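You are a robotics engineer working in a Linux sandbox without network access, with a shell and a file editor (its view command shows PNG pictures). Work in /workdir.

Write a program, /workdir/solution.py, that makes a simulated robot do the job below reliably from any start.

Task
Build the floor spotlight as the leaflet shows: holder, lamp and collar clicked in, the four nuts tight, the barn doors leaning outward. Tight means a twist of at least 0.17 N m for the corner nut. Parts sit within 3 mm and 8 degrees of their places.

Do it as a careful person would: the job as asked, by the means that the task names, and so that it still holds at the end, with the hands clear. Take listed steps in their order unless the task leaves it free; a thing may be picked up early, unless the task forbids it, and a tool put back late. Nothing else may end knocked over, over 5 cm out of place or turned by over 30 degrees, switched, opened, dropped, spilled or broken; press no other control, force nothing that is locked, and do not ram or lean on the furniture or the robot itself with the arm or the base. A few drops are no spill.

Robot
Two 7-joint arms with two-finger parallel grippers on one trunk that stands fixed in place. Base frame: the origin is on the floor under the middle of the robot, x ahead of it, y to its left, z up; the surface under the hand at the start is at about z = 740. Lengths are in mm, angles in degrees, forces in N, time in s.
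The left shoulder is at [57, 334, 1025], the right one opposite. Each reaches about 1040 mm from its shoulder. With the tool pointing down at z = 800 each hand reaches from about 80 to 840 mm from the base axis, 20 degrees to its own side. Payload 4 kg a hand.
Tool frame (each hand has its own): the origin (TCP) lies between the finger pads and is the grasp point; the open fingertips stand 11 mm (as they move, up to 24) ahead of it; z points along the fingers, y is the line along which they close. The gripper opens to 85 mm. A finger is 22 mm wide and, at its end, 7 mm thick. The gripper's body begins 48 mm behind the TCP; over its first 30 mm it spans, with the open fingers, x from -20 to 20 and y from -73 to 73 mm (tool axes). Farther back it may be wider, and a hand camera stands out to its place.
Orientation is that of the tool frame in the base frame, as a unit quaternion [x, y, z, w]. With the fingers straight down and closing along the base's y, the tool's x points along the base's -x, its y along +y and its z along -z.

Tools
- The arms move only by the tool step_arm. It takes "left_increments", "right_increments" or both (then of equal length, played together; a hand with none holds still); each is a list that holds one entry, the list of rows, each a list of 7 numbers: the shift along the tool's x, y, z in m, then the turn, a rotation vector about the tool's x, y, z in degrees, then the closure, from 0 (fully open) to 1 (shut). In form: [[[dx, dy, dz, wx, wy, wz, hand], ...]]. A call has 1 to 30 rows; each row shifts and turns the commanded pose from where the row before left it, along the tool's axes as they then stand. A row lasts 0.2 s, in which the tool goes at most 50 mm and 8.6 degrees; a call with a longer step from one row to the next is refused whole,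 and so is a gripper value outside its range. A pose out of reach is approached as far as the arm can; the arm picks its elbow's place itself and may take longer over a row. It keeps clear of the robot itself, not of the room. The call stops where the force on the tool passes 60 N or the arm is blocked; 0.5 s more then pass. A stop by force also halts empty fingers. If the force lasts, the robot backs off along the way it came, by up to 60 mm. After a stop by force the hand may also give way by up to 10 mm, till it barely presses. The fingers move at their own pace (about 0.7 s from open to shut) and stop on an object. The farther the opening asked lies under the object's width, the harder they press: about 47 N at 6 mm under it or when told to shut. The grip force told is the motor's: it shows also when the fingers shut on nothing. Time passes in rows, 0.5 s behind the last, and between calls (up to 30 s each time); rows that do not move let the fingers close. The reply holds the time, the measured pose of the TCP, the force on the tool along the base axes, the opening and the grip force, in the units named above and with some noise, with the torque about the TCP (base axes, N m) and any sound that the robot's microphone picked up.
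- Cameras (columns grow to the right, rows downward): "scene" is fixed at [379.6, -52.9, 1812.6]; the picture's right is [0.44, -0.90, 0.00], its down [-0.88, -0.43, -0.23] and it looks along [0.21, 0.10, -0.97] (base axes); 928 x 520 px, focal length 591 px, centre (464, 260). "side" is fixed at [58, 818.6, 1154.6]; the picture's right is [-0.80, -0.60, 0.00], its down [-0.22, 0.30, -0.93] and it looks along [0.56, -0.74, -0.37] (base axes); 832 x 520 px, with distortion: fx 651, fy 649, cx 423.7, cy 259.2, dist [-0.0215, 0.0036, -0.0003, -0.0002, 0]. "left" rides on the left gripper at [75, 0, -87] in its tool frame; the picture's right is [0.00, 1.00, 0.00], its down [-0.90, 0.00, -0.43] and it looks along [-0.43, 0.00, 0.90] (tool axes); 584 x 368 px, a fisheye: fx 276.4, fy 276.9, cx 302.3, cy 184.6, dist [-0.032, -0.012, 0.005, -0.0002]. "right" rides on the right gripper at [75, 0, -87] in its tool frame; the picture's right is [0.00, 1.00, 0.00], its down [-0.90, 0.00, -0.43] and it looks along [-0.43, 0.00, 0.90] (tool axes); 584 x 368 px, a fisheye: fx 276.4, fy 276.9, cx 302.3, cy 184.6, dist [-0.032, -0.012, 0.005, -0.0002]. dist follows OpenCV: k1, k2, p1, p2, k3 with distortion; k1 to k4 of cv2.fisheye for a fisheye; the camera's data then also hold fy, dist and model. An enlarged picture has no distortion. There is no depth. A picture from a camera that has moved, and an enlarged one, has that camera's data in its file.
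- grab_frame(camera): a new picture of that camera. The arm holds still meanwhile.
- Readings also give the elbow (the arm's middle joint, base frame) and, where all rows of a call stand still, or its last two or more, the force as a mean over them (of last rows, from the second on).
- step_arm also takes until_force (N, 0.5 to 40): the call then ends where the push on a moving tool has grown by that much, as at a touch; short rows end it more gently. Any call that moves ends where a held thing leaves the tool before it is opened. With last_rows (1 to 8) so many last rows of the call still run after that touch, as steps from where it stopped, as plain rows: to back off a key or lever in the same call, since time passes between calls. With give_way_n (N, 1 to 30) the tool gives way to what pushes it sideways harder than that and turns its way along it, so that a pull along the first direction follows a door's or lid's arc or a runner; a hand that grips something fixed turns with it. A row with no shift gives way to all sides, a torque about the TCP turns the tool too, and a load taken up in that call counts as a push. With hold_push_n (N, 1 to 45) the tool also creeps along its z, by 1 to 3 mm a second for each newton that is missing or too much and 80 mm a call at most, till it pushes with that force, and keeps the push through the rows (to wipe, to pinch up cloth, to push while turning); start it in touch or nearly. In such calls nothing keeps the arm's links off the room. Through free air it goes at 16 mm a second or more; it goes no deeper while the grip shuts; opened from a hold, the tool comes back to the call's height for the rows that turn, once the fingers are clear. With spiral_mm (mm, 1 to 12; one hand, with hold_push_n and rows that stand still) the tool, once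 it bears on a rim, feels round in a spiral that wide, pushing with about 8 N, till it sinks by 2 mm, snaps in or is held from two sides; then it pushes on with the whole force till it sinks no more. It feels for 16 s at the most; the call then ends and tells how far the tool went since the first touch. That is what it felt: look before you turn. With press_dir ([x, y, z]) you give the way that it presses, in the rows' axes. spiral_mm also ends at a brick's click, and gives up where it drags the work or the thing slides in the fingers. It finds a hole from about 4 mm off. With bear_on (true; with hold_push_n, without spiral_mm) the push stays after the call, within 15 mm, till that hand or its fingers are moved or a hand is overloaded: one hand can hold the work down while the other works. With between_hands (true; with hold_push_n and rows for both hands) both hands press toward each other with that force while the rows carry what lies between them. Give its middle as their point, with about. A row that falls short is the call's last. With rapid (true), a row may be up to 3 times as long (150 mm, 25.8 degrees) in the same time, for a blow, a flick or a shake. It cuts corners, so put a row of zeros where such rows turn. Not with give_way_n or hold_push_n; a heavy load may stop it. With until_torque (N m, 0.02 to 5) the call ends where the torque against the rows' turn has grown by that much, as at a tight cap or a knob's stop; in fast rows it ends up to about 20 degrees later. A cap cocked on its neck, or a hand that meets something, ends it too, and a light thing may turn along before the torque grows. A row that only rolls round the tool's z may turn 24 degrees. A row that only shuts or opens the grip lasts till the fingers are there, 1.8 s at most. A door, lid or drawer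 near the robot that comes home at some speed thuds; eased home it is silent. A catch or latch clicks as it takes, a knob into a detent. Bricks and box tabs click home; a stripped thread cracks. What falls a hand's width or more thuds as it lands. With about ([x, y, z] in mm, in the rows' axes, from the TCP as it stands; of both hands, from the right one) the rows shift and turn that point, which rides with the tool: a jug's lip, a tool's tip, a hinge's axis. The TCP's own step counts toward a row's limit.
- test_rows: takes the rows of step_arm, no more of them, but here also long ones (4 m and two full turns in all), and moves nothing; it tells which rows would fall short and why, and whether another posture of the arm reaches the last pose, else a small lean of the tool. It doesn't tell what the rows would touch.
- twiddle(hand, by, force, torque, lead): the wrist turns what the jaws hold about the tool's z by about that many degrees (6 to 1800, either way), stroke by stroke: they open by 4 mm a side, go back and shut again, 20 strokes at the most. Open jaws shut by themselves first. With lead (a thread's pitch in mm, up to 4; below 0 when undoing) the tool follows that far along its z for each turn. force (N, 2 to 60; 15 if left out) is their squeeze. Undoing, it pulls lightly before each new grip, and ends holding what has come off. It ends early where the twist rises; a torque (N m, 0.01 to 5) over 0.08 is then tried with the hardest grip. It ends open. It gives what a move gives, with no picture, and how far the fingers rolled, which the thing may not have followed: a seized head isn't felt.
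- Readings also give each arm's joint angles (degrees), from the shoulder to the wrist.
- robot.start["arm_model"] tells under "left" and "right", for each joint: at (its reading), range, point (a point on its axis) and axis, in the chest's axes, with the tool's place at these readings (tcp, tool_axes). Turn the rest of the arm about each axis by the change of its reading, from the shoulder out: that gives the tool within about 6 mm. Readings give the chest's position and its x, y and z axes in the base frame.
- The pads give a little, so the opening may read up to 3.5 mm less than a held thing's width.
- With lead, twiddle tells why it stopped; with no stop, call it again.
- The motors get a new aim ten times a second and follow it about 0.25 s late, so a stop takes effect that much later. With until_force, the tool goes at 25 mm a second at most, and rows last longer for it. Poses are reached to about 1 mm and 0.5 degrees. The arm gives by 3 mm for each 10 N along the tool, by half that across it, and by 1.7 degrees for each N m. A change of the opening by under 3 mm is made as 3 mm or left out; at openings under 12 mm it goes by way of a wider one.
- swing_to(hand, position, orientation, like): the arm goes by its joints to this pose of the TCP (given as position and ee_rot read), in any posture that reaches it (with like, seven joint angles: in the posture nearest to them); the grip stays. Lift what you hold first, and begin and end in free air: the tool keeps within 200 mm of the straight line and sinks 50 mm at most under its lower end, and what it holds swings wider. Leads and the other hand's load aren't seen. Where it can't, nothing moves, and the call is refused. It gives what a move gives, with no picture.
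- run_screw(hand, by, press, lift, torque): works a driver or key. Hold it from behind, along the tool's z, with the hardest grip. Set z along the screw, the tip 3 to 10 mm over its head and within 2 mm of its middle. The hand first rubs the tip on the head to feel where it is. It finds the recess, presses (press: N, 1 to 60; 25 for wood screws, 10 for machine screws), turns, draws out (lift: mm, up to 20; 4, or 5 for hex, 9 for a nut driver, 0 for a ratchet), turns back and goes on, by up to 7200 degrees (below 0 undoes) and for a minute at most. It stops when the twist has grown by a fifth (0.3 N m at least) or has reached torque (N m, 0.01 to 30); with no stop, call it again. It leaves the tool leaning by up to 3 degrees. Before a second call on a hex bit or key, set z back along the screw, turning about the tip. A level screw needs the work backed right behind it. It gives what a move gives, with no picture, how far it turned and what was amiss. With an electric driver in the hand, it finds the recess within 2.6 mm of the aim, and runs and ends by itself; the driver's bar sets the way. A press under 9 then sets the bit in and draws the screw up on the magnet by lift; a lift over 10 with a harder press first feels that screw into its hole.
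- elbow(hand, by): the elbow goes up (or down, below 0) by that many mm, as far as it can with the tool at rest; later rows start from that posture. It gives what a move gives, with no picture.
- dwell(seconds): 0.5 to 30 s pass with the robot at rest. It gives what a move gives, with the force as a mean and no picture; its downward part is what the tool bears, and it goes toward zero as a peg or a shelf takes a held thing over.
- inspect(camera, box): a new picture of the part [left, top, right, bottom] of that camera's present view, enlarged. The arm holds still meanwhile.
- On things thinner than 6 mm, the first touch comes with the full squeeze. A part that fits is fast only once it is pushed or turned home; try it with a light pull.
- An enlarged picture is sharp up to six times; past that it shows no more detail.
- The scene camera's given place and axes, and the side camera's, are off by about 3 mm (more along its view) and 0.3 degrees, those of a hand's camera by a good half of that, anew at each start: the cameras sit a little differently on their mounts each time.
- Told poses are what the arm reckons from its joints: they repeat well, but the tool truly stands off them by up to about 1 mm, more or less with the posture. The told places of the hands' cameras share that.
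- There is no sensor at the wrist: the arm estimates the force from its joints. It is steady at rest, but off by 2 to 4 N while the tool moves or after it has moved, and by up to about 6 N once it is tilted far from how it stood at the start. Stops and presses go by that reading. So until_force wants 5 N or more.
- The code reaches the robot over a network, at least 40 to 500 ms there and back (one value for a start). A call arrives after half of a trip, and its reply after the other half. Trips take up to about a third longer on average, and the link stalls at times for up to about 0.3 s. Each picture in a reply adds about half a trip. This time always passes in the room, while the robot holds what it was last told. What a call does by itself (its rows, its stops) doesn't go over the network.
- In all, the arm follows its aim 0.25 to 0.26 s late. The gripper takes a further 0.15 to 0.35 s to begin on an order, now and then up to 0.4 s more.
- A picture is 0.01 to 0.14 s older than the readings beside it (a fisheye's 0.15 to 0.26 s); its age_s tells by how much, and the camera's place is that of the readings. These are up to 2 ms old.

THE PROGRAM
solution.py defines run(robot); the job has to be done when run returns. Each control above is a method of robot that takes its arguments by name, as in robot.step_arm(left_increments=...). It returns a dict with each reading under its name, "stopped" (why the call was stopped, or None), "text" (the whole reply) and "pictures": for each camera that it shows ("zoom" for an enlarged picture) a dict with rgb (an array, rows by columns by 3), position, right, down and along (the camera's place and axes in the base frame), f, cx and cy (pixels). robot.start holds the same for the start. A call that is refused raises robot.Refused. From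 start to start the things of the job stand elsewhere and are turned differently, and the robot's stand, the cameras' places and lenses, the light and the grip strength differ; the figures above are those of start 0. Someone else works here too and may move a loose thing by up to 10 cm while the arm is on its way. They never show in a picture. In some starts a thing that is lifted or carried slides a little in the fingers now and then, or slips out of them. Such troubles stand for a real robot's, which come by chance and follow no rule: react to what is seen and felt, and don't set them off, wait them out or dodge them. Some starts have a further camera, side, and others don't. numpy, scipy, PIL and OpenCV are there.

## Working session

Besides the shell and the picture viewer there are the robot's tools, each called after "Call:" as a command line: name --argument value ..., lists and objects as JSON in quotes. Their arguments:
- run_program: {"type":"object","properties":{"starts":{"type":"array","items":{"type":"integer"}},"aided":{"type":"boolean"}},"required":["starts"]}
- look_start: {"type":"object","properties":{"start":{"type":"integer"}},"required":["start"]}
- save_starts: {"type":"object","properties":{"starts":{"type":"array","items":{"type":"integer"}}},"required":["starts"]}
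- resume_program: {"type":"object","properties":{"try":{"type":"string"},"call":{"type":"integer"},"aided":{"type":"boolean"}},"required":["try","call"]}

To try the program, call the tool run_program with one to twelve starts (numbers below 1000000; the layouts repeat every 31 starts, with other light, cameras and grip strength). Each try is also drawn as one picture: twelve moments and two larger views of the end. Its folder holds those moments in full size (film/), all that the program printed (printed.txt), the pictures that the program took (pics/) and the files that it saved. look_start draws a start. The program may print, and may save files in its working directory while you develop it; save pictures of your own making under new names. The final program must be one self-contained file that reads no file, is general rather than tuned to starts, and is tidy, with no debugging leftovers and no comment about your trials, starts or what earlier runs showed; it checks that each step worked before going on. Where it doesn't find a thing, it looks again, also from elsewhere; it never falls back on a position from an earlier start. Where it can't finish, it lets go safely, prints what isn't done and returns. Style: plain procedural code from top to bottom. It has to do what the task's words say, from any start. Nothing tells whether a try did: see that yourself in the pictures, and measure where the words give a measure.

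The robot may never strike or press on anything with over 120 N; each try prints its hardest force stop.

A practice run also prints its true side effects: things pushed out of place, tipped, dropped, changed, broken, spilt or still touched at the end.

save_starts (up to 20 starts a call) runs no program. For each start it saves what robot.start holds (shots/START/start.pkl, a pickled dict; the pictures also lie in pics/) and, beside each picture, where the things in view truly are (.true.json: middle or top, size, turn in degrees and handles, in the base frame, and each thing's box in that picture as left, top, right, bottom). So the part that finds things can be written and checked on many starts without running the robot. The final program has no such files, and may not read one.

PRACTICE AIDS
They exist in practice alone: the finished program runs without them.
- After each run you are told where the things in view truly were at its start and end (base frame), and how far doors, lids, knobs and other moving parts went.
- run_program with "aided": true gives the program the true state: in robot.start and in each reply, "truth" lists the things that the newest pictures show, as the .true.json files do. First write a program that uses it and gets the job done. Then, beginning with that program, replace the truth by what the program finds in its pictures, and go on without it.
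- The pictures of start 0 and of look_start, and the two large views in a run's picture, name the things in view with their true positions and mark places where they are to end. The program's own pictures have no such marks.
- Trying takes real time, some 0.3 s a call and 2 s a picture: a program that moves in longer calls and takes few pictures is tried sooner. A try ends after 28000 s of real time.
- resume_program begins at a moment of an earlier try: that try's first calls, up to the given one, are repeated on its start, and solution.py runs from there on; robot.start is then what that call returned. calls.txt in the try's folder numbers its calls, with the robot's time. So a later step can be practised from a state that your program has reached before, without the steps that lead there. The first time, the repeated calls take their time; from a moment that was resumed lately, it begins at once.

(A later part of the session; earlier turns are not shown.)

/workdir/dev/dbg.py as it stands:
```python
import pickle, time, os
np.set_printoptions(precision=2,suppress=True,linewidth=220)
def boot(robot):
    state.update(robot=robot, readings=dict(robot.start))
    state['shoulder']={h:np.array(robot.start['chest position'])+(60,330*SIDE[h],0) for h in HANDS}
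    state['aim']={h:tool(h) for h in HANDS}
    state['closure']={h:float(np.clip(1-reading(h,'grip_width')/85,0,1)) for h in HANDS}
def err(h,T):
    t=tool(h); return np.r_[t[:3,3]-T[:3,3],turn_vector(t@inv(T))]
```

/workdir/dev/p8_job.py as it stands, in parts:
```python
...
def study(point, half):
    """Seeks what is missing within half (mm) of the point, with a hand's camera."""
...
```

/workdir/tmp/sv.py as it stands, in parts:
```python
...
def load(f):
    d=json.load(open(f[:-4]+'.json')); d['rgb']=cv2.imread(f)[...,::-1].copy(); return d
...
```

```bash
cd /workdir && sed -n 271,540p dev/p8_job.py
```

```text
    refine_assembly(hand, step["host"])
    check_hold()
    seat = seat_of(step) @ like
    goal = shift(z=step["proud"]) @ seat @ hold["grip"]["frame"]
    if not ways_to_hold(step["kind"], [shift(z=step["proud"]) @ seat], [hold["grip"]], [thing], 0, 70, [hand]):
        raise Trouble("the %s sits badly in the hand" % step["kind"])
    depth = step["entry"] - step["proud"]
    hover = shift(z=rise_for(step) - step["proud"]) @ goal
    line(hand, hover)
    for above in (9, 5, 2.5):
        line(hand, shift(z=depth + above) @ goal, 15)
    line(hand, shift(z=-4) @ goal, 4, until_force=8)
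    if gripped(hand, hold["grip"]) and tool(hand)[2, 3] - goal[2, 3] > 1.5:
        push(hand, [state["aim"][hand]] * 8, 12, spiral_mm=2.5)
        relieve(hand)
    carry_along()
    short = tool(hand)[2, 3] - goal[2, 3]
    if gripped(hand, hold["grip"]) and short > max(2.5, depth / 2):
        line(hand, shift(z=hover[2, 3] - tool(hand)[2, 3]) @ state["aim"][hand], 10)
        raise Trouble("the %s will not go in" % step["kind"])
    state["hold"] = None
    open_and_leave(hand, hold["grip"])
    check_seat(hand, step, thing, like, short < 2)


def check_seat(hand, step, thing, like, felt_home):
    """Looks whether the part lies in its seat. If so, it is from now on one with the chassis."""
    seat, middle = seat_of(step) @ like, middle_of(SHAPES[step["kind"]])
    picture = look(hand, centre_of(thing), radius_of(SHAPES[step["kind"]]) + 15)
    sights = []
    for thing["pose"] in (thing["pose"], shift(z=step["proud"]) @ seat):
        sights.append(locate(thing, picture, 0, (1, 1, 1.5, 1.5, 1.5, 1.5)))
    thing["pose"], score = max(sights, key=lambda sight: sight[1])
    off = carry(thing["pose"], middle) - carry(seat, middle)
    looks_home = norm(off[:2]) < 2.5 and -2.5 < off[2] < step["proud"] + 2.2 and angle_between(thing["pose"][:3, 2], seat[:3, 2]) < 6.5
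    if not (looks_home if enough(score) else felt_home and "panel" in step["kind"]):
        thing["views"] = []
        raise Trouble("the %s is not in its seat" % step["kind"])
    thing.update(pose=thing["pose"] if step["kind"] == "leaf" else seat, seat=step["seat"] @ like)
    step["part"] = thing


def click_in(step):
    """Pushes the seated part straight down with the fingertips, ever harder, till it clicks."""
    part, (top, width) = step["part"], step["push"]
    grips = [{"frame": shift(z=top + step["proud"]) @ DOWN @ turn_y(lean) @ shift(z=-tip_of(width)), "width": width, "cost": abs(lean) / 3}
             for lean in (0, 3, -3, 6, -6, 10, -10)]
    ways = ways_to_hold(step["kind"], [part["pose"] @ like for like in likes(step["kind"])], grips, [part], 20)
    if not ways:
        raise Trouble("the %s cannot be pushed" % step["kind"])
    way = min(ways, key=lambda way: way["cost"] + way["grip"]["cost"] + norm(centre_of(part) - state["shoulder"][way["hand"]]) / 25)
    hand, frame = way["hand"], inv(part["pose"]) @ way["pose"] @ way["grip"]["frame"]
    park(other_than(hand))
    set_grip(hand, width)
    travel(hand, shift(z=20) @ part["pose"] @ frame)
    refine_assembly(hand, step["kind"])
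    goal = part["pose"] @ frame
    for above in (12, 7, 4):
        line(hand, shift(z=above) @ goal)
    line(hand, shift(z=-8) @ goal, 3, until_force=6)
    lean = np.zeros(3)
    for force in np.repeat((12, 18, 24, 30, 35, 40, 45), 2):
        drift = (goal - tool(hand))[:3, 3] * (1, 1, 0)
        lean += drift
        if push(hand, between(state["aim"][hand], shift(*drift) @ state["aim"][hand], 6), float(force))["stopped"]:
            lean[:] = 0
            break
        if state["clicks"] >= step["clicks"]:
            break
    line(hand, shift(*(Z * 0.75 * reading(hand, "ft_force")[2] - lean)) @ state["aim"][hand], 6)
    relieve(hand)
    line(hand, shift(z=25) @ state["aim"][hand], 10)
    if state["clicks"] < step["clicks"]:
        raise Trouble("the %s has not clicked" % step["kind"])


def stroke_for(nut, leans=(0, 10, -10, 20, -20, 30, -30)):
    """The hand that can best turn the nut clockwise, and its poses on the way, relative to the nut."""
    points, boxes, best = obstacles(centre_of(nut), [nut]), hand_boxes(22.4, 29), (np.inf,)
    for lean in leans:
        frames = np.array([turn_z(-yaw) @ shift(z=6.5) @ DOWN @ turn_y(lean) @ shift(z=-tip_of(22.4)) for yaw in range(0, 360, 8)])
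        tools = nut["pose"] @ frames
        clear = np.array([room(pose, boxes, points) > 0.5 for pose in tools])
        for hand in HANDS:
            runs = ndimage.label(np.tile(clear & (strain(hand, shift(z=8) @ tools) < 1.2), 2))[0]
            run = np.flatnonzero(runs == np.bincount(runs, minlength=2)[1:].argmax() + 1)[:37] % len(frames)
            cost = 30 / max(len(run), 1) + abs(lean) / 20 + norm(centre_of(nut) - state["shoulder"][hand]) / 1000
            if len(run) > 7 and cost < best[0]:
                best = cost, hand, frames[run], 1 if lean else 3
    if best[0] == np.inf:
        raise Trouble("the nut cannot be turned")
    return best[1:]


def twist_along(hand, poses):
    """Grips the nut and turns it in short steps. Returns the greatest twist (N m) that it held against them."""
    call("dwell", seconds=1.5)
    rest = reading(hand, "torque")[2]
    set_grip(hand, 0)
    return max(follow(hand, [pose])[hand + "_torque"][2] - rest for pose in poses)


def tighten(nut):
    """Screws the nut down, stroke by stroke, till it lies on the mount and holds a twist well over the one asked for."""
    hand, frames, pace = stroke_for(nut)
    park(other_than(hand))
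    set_grip(hand, 29)
    travel(hand, nut["pose"] @ frames[0] @ shift(z=-30))
    refine_assembly(hand, "chassis")
    poses, turned, twist = list(nut["pose"] @ frames), 0, 0.0
    line(hand, poses[0] @ shift(z=-20))
    line(hand, poses[0], 4, until_force=8)
    if rows_between(tool(hand), poses[0], 4) > 1:
        line(hand, poses[0] @ shift(z=-30), 12)
        raise Trouble("the fingers do not get round the nut")
    while turned < 4000:
        if nut.get("turned", 0) > 360 * 6:
            twist = twist_along(hand, poses[1:7])
            if twist > TIGHT + 0.08:
                break
            reply = follow(hand, poses[6::pace])
        else:
            set_grip(hand, 0)
            reply = follow(hand, poses[::pace])
        if reply["stopped"] or not gripped(hand, {"width": 22.4}):
            break
        stroke = 8 * pace * (len(poses[::pace]) - 1)
        turned, nut["turned"] = turned + stroke, nut.get("turned", 0) + stroke
        set_grip(hand, 29)
        follow(hand, poses[::pace][::-1])
    open_and_leave(hand, {"width": 21}, 25)
    pose, score = locate(nut, look(hand, centre_of(nut), 30), 0, (0.5, 0.5, 3, 0.5, 0.5, 1))
    if twist <= TIGHT + 0.08 or not enough(score) or pose[2, 3] > nut["pose"][2, 3] + 2:
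        raise Trouble("the nut is not tight")


# ---------------------------------------------------------------- the job

def plan_for(step):
    """The best part for the step, and the way to get it to its seat."""
    kind, hold, best = step["kind"], state["hold"], ({"cost": np.inf}, None)
    direct = ways_to_seat(step, [hold["grip"]], [hold["thing"]], [hold["hand"]]) if hold else []
    if direct:
        return {"cost": 0, "last": direct[0]}, hold["thing"]
    for thing in [hold["thing"]] if hold else loose(kind):
        if hold:
            firsts = [{"hand": hold["hand"], "grip": hold["grip"], "cost": 0, "index": -1}]
        else:
            firsts = ways_to_hold(kind, [thing["pose"] @ like for like in likes(kind)], grips_of(kind), [thing], lift_for(thing))
        plan = route(thing, firsts, ways_to_seat(step, grips_of(kind), [thing]))
        plan["cost"] -= 3 * bool(thing.get("views"))
        if plan["cost"] < best[0]["cost"]:
            best = plan, thing
    return best


def fetch(step):
    """Does the next action that brings a part nearer to the step's seat."""
    for thing in loose(step["kind"]):
        if thing.get("unsure") and not state["hold"]:
            make_sure(thing)
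    plan, thing = plan_for(step)
    if thing is None:
        if state["hold"]:
            put_aside()
        raise Trouble("there is no way to take a %s to its seat" % step["kind"])
    if not state["hold"]:
        way, views = plan["first"], thing.setdefault("views", [])
        hand, goal = way["hand"], way["pose"] @ way["grip"]["frame"]
        park(other_than(hand))
        if len(views) > 2 or any(hand == other and norm(turn_vector(inv(view) @ goal)) < 35 for other, view in views):
            pick_up(thing, way)
        else:
            set_grip(hand, 70)
            travel(hand, viewpoint(hand, goal))
            refine(hand, thing)
            views.append((hand, goal))
    elif "last" in plan:
        park(other_than(state["hold"]["hand"]))
        put_home(step, plan["last"])
    elif "down" in plan:
        set_down(plan["down"])
    else:
        pass_over(plan)


def recover():
    """Eases the hands after trouble, and finds again what has gone astray."""
    for hand in HANDS:
        relieve(hand)
    hold = state["hold"]
    if hold and not gripped(hold["hand"], hold["grip"]):
        carry_along()
        if reading(hold["hand"], "grip_width") > 0.9:
            put_aside()
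        state["hold"] = None
        forget(hold["thing"])
    if not state["hold"]:
        seek()


def advance(step):
    """Does the next action that the step calls for."""
    if "part" not in step:
        fetch(step)
    elif state["clicks"] < step["clicks"]:
        click_in(step)
    else:
        if step["kind"] == "nut":
            tighten(step["part"])
        step["done"] = True


def begin(robot):
    pictures = robot.start["pictures"]
    state.update(robot=robot, readings=dict(robot.start), things=[], refuted=[], grips={}, hold=None, clicks=0, troubles=0,
                 correction=dict.fromkeys(HANDS, np.eye(4)), closure=dict.fromkeys(HANDS, 0.0))
    state["steps"] = [{**step, "clicks": sum(bool(other["push"]) for other in STEPS[:index + 1]) * bool(step["push"]), "done": False}
                      for index, step in enumerate(STEPS)]
    state["shoulder"] = {hand: np.array(robot.start["chest position"]) + (60, 330 * SIDE[hand], 0) for hand in HANDS}
    state["aim"] = {hand: tool(hand) for hand in HANDS}
    state["lenses"] = {"scene": pictures["scene"], **{hand: {**pictures[hand], "mount": inv(tool(hand)) @ camera_pose(pictures[hand])} for hand in HANDS}}
    state["meeting spots"] = [np.array([x, y, 980.0]) for x in (430, 520) for y in (-80, 80)]
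    for hand in HANDS:
        calibrate(hand)
    find_chassis()
    seek()


def build():
    """Takes the steps in their order, each till it is done or has gone wrong too often."""
    for step in state["steps"]:
        state["troubles"], troubled = 0, False
        for _ in range(40):
            try:
                if troubled:
                    recover()
                troubled = False
                if not step["done"]:
                    advance(step)
            except (Trouble, state["robot"].Refused) as trouble:
                print("%s: %s" % (step["kind"], trouble))
                state["troubles"], troubled = state["troubles"] + 1, True
                if state["troubles"] > 8:
                    break
        if not step["done"]:
            return


def run(robot):
    try:
        begin(robot)
        build()
        if state["hold"]:
            put_aside()
        for hand in HANDS:
            park(hand)
    except (Trouble, robot.Refused) as trouble:
        print(trouble)
    left = [step["kind"] for step in state["steps"] if not step["done"]]
    print("Not done: " + ", ".join(left) if left else "The spotlight is built.")
```

```bash
cd /workdir && cat tmp/g1.py tmp/g3.py tmp/sv.py tmp/tr.py; cat tmp/cases.txt | head -40; cat > tmp/st0.py <<'E'
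import pickle,glob,numpy as np,cv2
ims=[]
for d in sorted(glob.glob('runs/024_start*')):
    out,things,table=pickle.load(open(d+'/study.pkl','rb'))
    for kind,point,half,pics,truth in out:
        print(d,kind,point.round(),half,[p[0]['rgb'].shape for p in pics])
        for p in pics:
            im=cv2.resize(p[0]['rgb'][...,::-1],(330,330)); cv2.putText(im,d[14:]+kind,(5,20),0,0.6,(0,0,255),2); ims.append(im)
while len(ims)%6: ims.append(ims[0]*0)
cv2.imwrite('tmp/m.png',np.vstack([np.hstack(ims[i:i+6]) for i in range(0,len(ims),6)]))
print([t for t in truth if 'leaf' in t['name'] or 'lamp' in t['name']][:4])
E
python3 tmp/st0.py
```

```text
import glob,sys
for f in sorted(glob.glob('/workdir/dev/p[1-9]_*.py'))+['/workdir/dev/dbg.py']: exec(open(f).read())
state['grips']={}; state['shoulder']={h:np.array([60,330*SIDE[h],1024.8]) for h in HANDS}; state['hold']=None
def setup(i):
    _,state['things'],_,state['table']=pickle.load(open(f'/workdir/tmp/s{i}.pkl','rb'))
    state['meeting spots']=[np.array([x,y,980.]) for x in (430,520) for y in (-80,80)]
    state['chassis']=of_kind('chassis')[0]; state['chassis']['seat']=np.eye(4)
def desc(r):
    f=r['first']; t=angle_between((f['pose']@f['grip']['frame'])[:3,2],-Z)
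    return '%s%s%.0f/w%.0f/g%.0f/c%.0f'%(f['hand'][0],'D' if 'last' in r else 'R' if 'down' in r else 'H',t,f['grip']['width'],f['gap'],r['cost'])
def why(step,t):
    k=step['kind']
    if not ways_to_seat(step,grips_of(k),[t]): return 'NOSEAT'
    return 'NONE' if ways_to_hold(k,[t['pose']@l for l in likes(k)],grips_of(k),[t],40) else 'NOPICK'
def seat(step,t): t.update(pose=seat_of(step),seat=step['seat'])
def upto(i,n):
    setup(i)
    for step in STEPS[:n]:
        if loose(step['kind']): seat(step,loose(step['kind'])[0])
def cached_grips():
    key=hash(open('/workdir/dev/p5_plan.py').read().split('def likes')[0]) if 0 else open('/workdir/dev/p5_plan.py').read().split('def likes')[0]
    try:
        k,g=pickle.load(open('/workdir/tmp/grips.pkl','rb')); assert k==key; state['grips']=g
    except Exception:
        t0=time.time()
        for k in PINCHES: grips_of(k)
        print({k:len(v) for k,v in state['grips'].items()},time.time()-t0); pickle.dump((key,state['grips']),open('/workdir/tmp/grips.pkl','wb'))
cached_grips()
if __name__=='__main__':
  for i in map(int,sys.argv[1:]):
    setup(i); out=[]; t0=time.time()
    for step in STEPS:
        k=step['kind']
        if not loose(k): continue
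        r,t=plan_for(step)
        if t is None:
            t=loose(k)[0]; out.append(k[:4]+':'+why(step,t)+str(centre_of(t).round().astype(int))+'t%.0f'%angle_between(t['pose'][:3,2],Z))
        elif 'last' not in r or r['cost']>4.5: out.append(k[:4]+':'+desc(r))
        seat(step,t)
    print(i,' '.join(out),int(time.time()-t0),flush=True)
import sys; argv=sys.argv[1:]; __name__='x'
exec(open('/workdir/tmp/g1.py').read())
def top(c,half=130,px=300,extra=(),label=''):
    im=np.full((px,px,3),90,np.uint8); s=px/2/half
    P=lambda p:np.int32(np.stack([px/2-(p[...,1]-c[1])*s,px/2-(p[...,0]-c[0])*s],-1).round())
    cv2.fillPoly(im,[P(state['table'])],(225,225,225))
    tris=[]
    for t in state['things']:
        sh=SHAPES[t['kind']]; T=carry(t['pose'],sh['triangles']); n=sh['facing']@t['pose'][:3,:3].T
        col=np.array((60,130,190) if not KINDS[t['kind']]['loose'] else (0,220,240) if t['kind']=='lamp' else (200,120,90) if t['kind']=='leaf' else (120,120,120))
        tris+=[(a[:,2].mean(),a,col*(0.55+0.3*b[2]+0.25*b[0])+min(a[:,2].mean()-740,30)*1.5) for a,b in zip(T,n) if b[2]>0]
    for z,a,col in sorted(tris,key=lambda x:x[0]): cv2.fillConvexPoly(im,P(a),col.clip(0,255).tolist())
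    for k,pose,col in extra:
        for u in P(carry(pose,SHAPES[k]['points'])): cv2.circle(im,tuple(map(int,u)),0,col)
    for h in HANDS:
        d=state['shoulder'][h][:2]-c[:2]; cv2.line(im,tuple(map(int,P(c[:2]+unit(d)*90))),tuple(map(int,P(c[:2]+unit(d)*130))),(0,0,255),1)
    cv2.putText(im,label+' '+' '.join('%d'%norm(state['shoulder'][h][:2]-c[:2]) for h in HANDS),(3,14),0,.5,(0,0,200),1)
    cv2.rectangle(im,(0,0),(px-1,px-1),(0,0,0)); return im
def sheet(ims,cols=6):
    ims=ims+[ims[0]*0]*(-len(ims)%cols); cv2.imwrite('/workdir/tmp/m.png',np.vstack([np.hstack(ims[i:i+cols]) for i in range(0,len(ims),cols)]))
import re
def cases():
    for l in open('/workdir/tmp/cases.txt'):
        i=int(l.split()[0])
        for k,w,c in re.findall(r'(lamp|leaf):(NOPICK|NONE)\[([^\]]*)\]',l):
            c=np.array(c.split(),float); upto(i,2 if k=='lamp' else 16)
            t=min(loose(k),key=lambda t:norm(centre_of(t)-c))
            if k=='leaf':
                for n,o in enumerate([o for o in loose(k) if o is not t][:3]): seat(STEPS[16+n],o)
            yield i,w,t,STEPS[2 if k=='lamp' else 19]
if argv==['draw']: sheet([top(centre_of(t),label='%d %s'%(i,w)) for i,w,t,step in cases()])
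import glob,json,cv2,pickle,numpy as np
def rundir(i): return glob.glob(f'/workdir/runs/01[012]_start{i}')[0]
def load(f):
    d=json.load(open(f[:-4]+'.json')); d['rgb']=cv2.imread(f)[...,::-1].copy(); return d
def survey_data(i):
    r=rundir(i); fs=sorted(glob.glob(r+'/pics/*.png')); k=max(j for j,f in enumerate(fs) if f.endswith('_scene.png'))
    return fs[k],fs[k+1:k+10],fs[k+10:],pickle.load(open(r+'/truth.pkl','rb'))
def pic(run,n):
    calls=[int(l.split()[0]) for l in open(f'/workdir/runs/{run}/calls.txt') if 'inspect' in l]
    fs=sorted(glob.glob(f'/workdir/runs/{run}/pics/*_zoom.png'),key=lambda f:int(f.split('/')[-1].split('_')[0]))
    return load(fs[calls.index(n)-len(calls)])
import json,glob,pickle,numpy as np
def truth(i):
    d={}
    for f in glob.glob(f'/workdir/shots/{i}/pics/*.true.json'):
        for t in json.load(open(f))['things']:
            d[(t['name'],tuple(t['centre']))]=t
    return list(d.values())
def start(i): return pickle.load(open(f'/workdir/shots/{i}/start.pkl','rb'))
0 lamp:lH0/w13/g16/c8 ring:lR30/w56/g7/c6 leaf:lH8/w30/g25/c8 leaf:lH8/w30/g19/c8 leaf:rH8/w30/g13/c9 leaf:rH8/w30/g6/c8 32
1 lamp:rD60/w15/g2/c7 ring:lR30/w56/g22/c6 leaf:lH8/w30/g25/c8 leaf:lH8/w30/g15/c8 leaf:lH17/w30/g20/c10 leaf:NOPICK[849 240 744]t114 27
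2 lamp:lH17/w13/g25/c8 leaf:lH8/w30/g13/c8 leaf:lH1/w30/g5/c9 leaf:lH1/w30/g2/c10 leaf:lH8/w30/g2/c11 29
3 lamp:NOPICK[390 654 747]t90 leaf:lH8/w30/g25/c8 leaf:lH8/w30/g11/c8 leaf:lH0/w30/g25/c14 leaf:NOPICK[282 562 744]t114 23
4 lamp:lH8/w13/g8/c9 leaf:lH8/w30/g25/c8 leaf:lH8/w30/g25/c8 leaf:rH8/w30/g4/c9 leaf:NONE[548 489 744]t114 29
5 hold:lR30/w24/g25/c6 lamp:lH8/w13/g25/c8 ring:lR60/w56/g25/c7 leaf:lH16/w30/g25/c8 leaf:lH8/w30/g25/c9 leaf:lH19/w59/g4/c15 leaf:NOPICK[711 371 742]t73 23
6 lamp:lH8/w13/g12/c8 leaf:lH8/w30/g24/c8 leaf:lH20/w30/g6/c9 leaf:lH17/w30/g25/c10 leaf:lH8/w30/g2/c11 27
7 lamp:NOPICK[825 -43 747]t90 leaf:lH8/w30/g25/c8 leaf:lH8/w30/g24/c9 leaf:lH18/w30/g23/c8 leaf:lH0/w30/g25/c8 27
8 lamp:NOPICK[579 392 747]t90 leaf:rH0/w30/g9/c8 leaf:lH8/w30/g17/c8 leaf:lH11/w30/g24/c8 leaf:lH8/w30/g25/c15 27
9 lamp:lH8/w13/g4/c9 leaf:lH8/w30/g25/c8 leaf:lH31/w30/g12/c8 leaf:rH15/w30/g11/c10 leaf:NOPICK[464 479 742]t73 26
10 lamp:lH17/w13/g2/c10 leaf:lH8/w30/g25/c8 leaf:rH0/w30/g22/c9 leaf:NOPICK[665 336 745]t114 leaf:NONE[755 583 744]t114 28
11 lamp:lH0/w13/g13/c8 leaf:lH8/w30/g25/c8 leaf:lH8/w30/g25/c8 leaf:lH8/w30/g25/c8 leaf:NONE[763 295 745]t114 29
12 lamp:lH8/w13/g5/c9 filt:rR8/w58/g25/c5 leaf:lH8/w30/g25/c8 leaf:lH8/w30/g13/c9 leaf:rH4/w30/g24/c9 leaf:lH24/w30/g3/c11 31
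13 lamp:lH8/w13/g18/c10 leaf:lH8/w30/g25/c8 leaf:lH8/w30/g25/c8 leaf:lH8/w30/g22/c10 leaf:NONE[740 636 744]t114 26
14 lamp:lH30/w13/g7/c10 leaf:lH8/w30/g24/c8 leaf:lH8/w30/g25/c8 leaf:lH8/w30/g4/c9 leaf:rH10/w30/g5/c10 29
15 lamp:lH45/w15/g4/c16 leaf:lH8/w30/g24/c8 leaf:lH0/w30/g25/c8 leaf:rH8/w30/g25/c9 leaf:lH0/w30/g20/c8 46
16 lamp:lH8/w15/g5/c14 ring:rH37/w56/g25/c9 leaf:lH8/w30/g25/c8 leaf:lH0/w30/g11/c9 leaf:NOPICK[298 453 744]t114 33
17 lamp:lH8/w13/g2/c10 leaf:lH8/w30/g25/c8 leaf:lH4/w30/g18/c9 leaf:lH60/w30/g25/c18 25
18 hold:lR30/w24/g16/c5 lamp:lH17/w13/g11/c8 ring:lR45/w56/g25/c6 leaf:lH8/w30/g25/c8 leaf:lH8/w30/g25/c8 leaf:lH0/w30/g9/c9 leaf:NOPICK[807 -16 744]t114 29
19 hold:lR30/w24/g8/c6 lamp:NOPICK[943 170 747]t90 leaf:lH8/w30/g25/c8 leaf:lH8/w30/g20/c8 leaf:NOSEAT[559   3 744]t114 leaf:NOPICK[832 196 744]t114 23
20 lamp:rH45/w13/g11/c12 leaf:lH8/w30/g25/c8 leaf:lH8/w30/g16/c8 leaf:rH1/w30/g4/c9 leaf:NOPICK[607 174 742]t73 39
21 hold:lR30/w24/g25/c5 lamp:lH17/w13/g25/c8 leaf:lH8/w30/g25/c8 leaf:NOSEAT[519 -13 744]t114 leaf:rH8/w30/g4/c9 leaf:lH17/w59/g5/c15 24
22 lamp:rH8/w13/g25/c8 leaf:lH8/w30/g25/c8 leaf:lH17/w30/g5/c10 leaf:rH25/w59/g3/c16 leaf:NOPICK[816  37 744]t114 26
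23 refl:lR30/w56/g22/c6 lamp:NONE[720 175 747]t90 leaf:lH8/w30/g16/c8 leaf:rH8/w30/g25/c8 leaf:lH30/w30/g25/c9 leaf:NOPICK[542 243 758]t52 45
24 lamp:lD60/w15/g10/c5 leaf:lH45/w30/g2/c11 leaf:lH17/w30/g25/c10 leaf:NOPICK[952 253 744]t114 leaf:NOPICK[669 291 745]t114 20
25 lamp:rH45/w13/g8/c11 leaf:lH8/w30/g25/c8 leaf:lH16/w30/g23/c8 leaf:lH45/w30/g16/c10 leaf:NONE[812 -65 744]t114 26
26 lamp:lH8/w13/g25/c8 leaf:lH8/w30/g25/c8 leaf:rH13/w30/g10/c8 leaf:lH22/w30/g10/c9 leaf:NONE[809 535 744]t114 29
27 lamp:lH17/w13/g15/c9 leaf:lH8/w30/g25/c8 leaf:lH8/w30/g25/c8 leaf:lH14/w59/g13/c13 leaf:lH8/w30/g2/c16 30
28 lamp:NOPICK[672 153 747]t90 leaf:lH8/w30/g25/c8 leaf:lH8/w30/g25/c8 leaf:lH8/w30/g25/c9 leaf:lH8/w30/g22/c8 29
29 lamp:rD60/w15/g6/c5 leaf:lH8/w30/g20/c8 leaf:lH8/w30/g25/c9 leaf:lH8/w30/g11/c8 leaf:lH38/w30/g25/c10 24
30 lamp:lH8/w13/g23/c10 leaf:rH0/w30/g14/c8 leaf:lH0/w30/g25/c8 leaf:lH0/w30/g5/c9 leaf:lH17/w30/g25/c16 25
runs/024_start10 leaf [665. 336. 750.] 100 [(584, 584, 3), (584, 584, 3)]
runs/024_start16 ring [209. 721. 740.] 150 [(584, 584, 3), (584, 584, 3)]
runs/024_start16 leaf [132. 639. 740.] 150 [(584, 584, 3), (584, 584, 3)]
runs/024_start17 leaf [389. 302. 750.] 100 [(584, 584, 3), (584, 584, 3)]
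runs/024_start17 leaf [529. 354. 740.] 150 [(584, 584, 3), (584, 584, 3)]
runs/024_start20 leaf [607. 174. 750.] 100 [(584, 584, 3), (584, 584, 3)]
runs/024_start20 leaf [675.  84. 750.] 100 [(584, 584, 3), (584, 584, 3)]
runs/024_start23 leaf [542. 243. 750.] 100 [(584, 584, 3), (584, 584, 3)]
runs/024_start27 leaf [485. 522. 750.] 100 [(584, 584, 3), (584, 584, 3)]
runs/024_start3 lamp [390. 654. 750.] 100 [(584, 584, 3), (584, 584, 3)]
runs/024_start5 leaf [535. 232. 750.] 100 [(584, 584, 3), (584, 584, 3)]
runs/024_start5 leaf [600. 359. 750.] 100 [(584, 584, 3), (584, 584, 3)]
runs/024_start5 leaf [708. 364. 750.] 100 [(584, 584, 3), (584, 584, 3)]
runs/024_start8 leaf [542. 434. 750.] 100 [(584, 584, 3), (584, 584, 3)]
runs/024_start9 leaf [464. 479. 750.] 100 [(584, 584, 3), (584, 584, 3)]
runs/024_start9 leaf [398. 480. 750.] 100 [(584, 584, 3), (584, 584, 3)]
runs/024_start9 leaf [329. 368. 750.] 100 [(584, 584, 3), (584, 584, 3)]
[{'name': 'barn door leaf', 'centre': [399.0, 493.0, 755.0], 'size': [68.0, 20.0, 56.0], 'yaw': -175.0, 'tilt': 44, 'foot_top_z': [728.0, 783.0]}, {'name': 'barn door leaf', 'centre': [431.0, 593.0, 744.0], 'size': [68.0, 20.0, 56.0], 'yaw': 84.0, 'tilt': 114, 'foot_top_z': [724.0, 765.0]}, {'name': 'barn door leaf', 'centre': [329.0, 380.0, 744.0], 'size': [68.0, 20.0, 56.0], 'yaw': 2.0, 'tilt': 114, 'foot_top_z': [724.0, 765.0]}, {'name': 'barn door leaf', 'centre': [470.0, 483.0, 759.0], 'size': [68.0, 20.0, 56.0], 'yaw': -87.0, 'tilt': 67, 'foot_top_z': [739.0, 779.0]}]
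```

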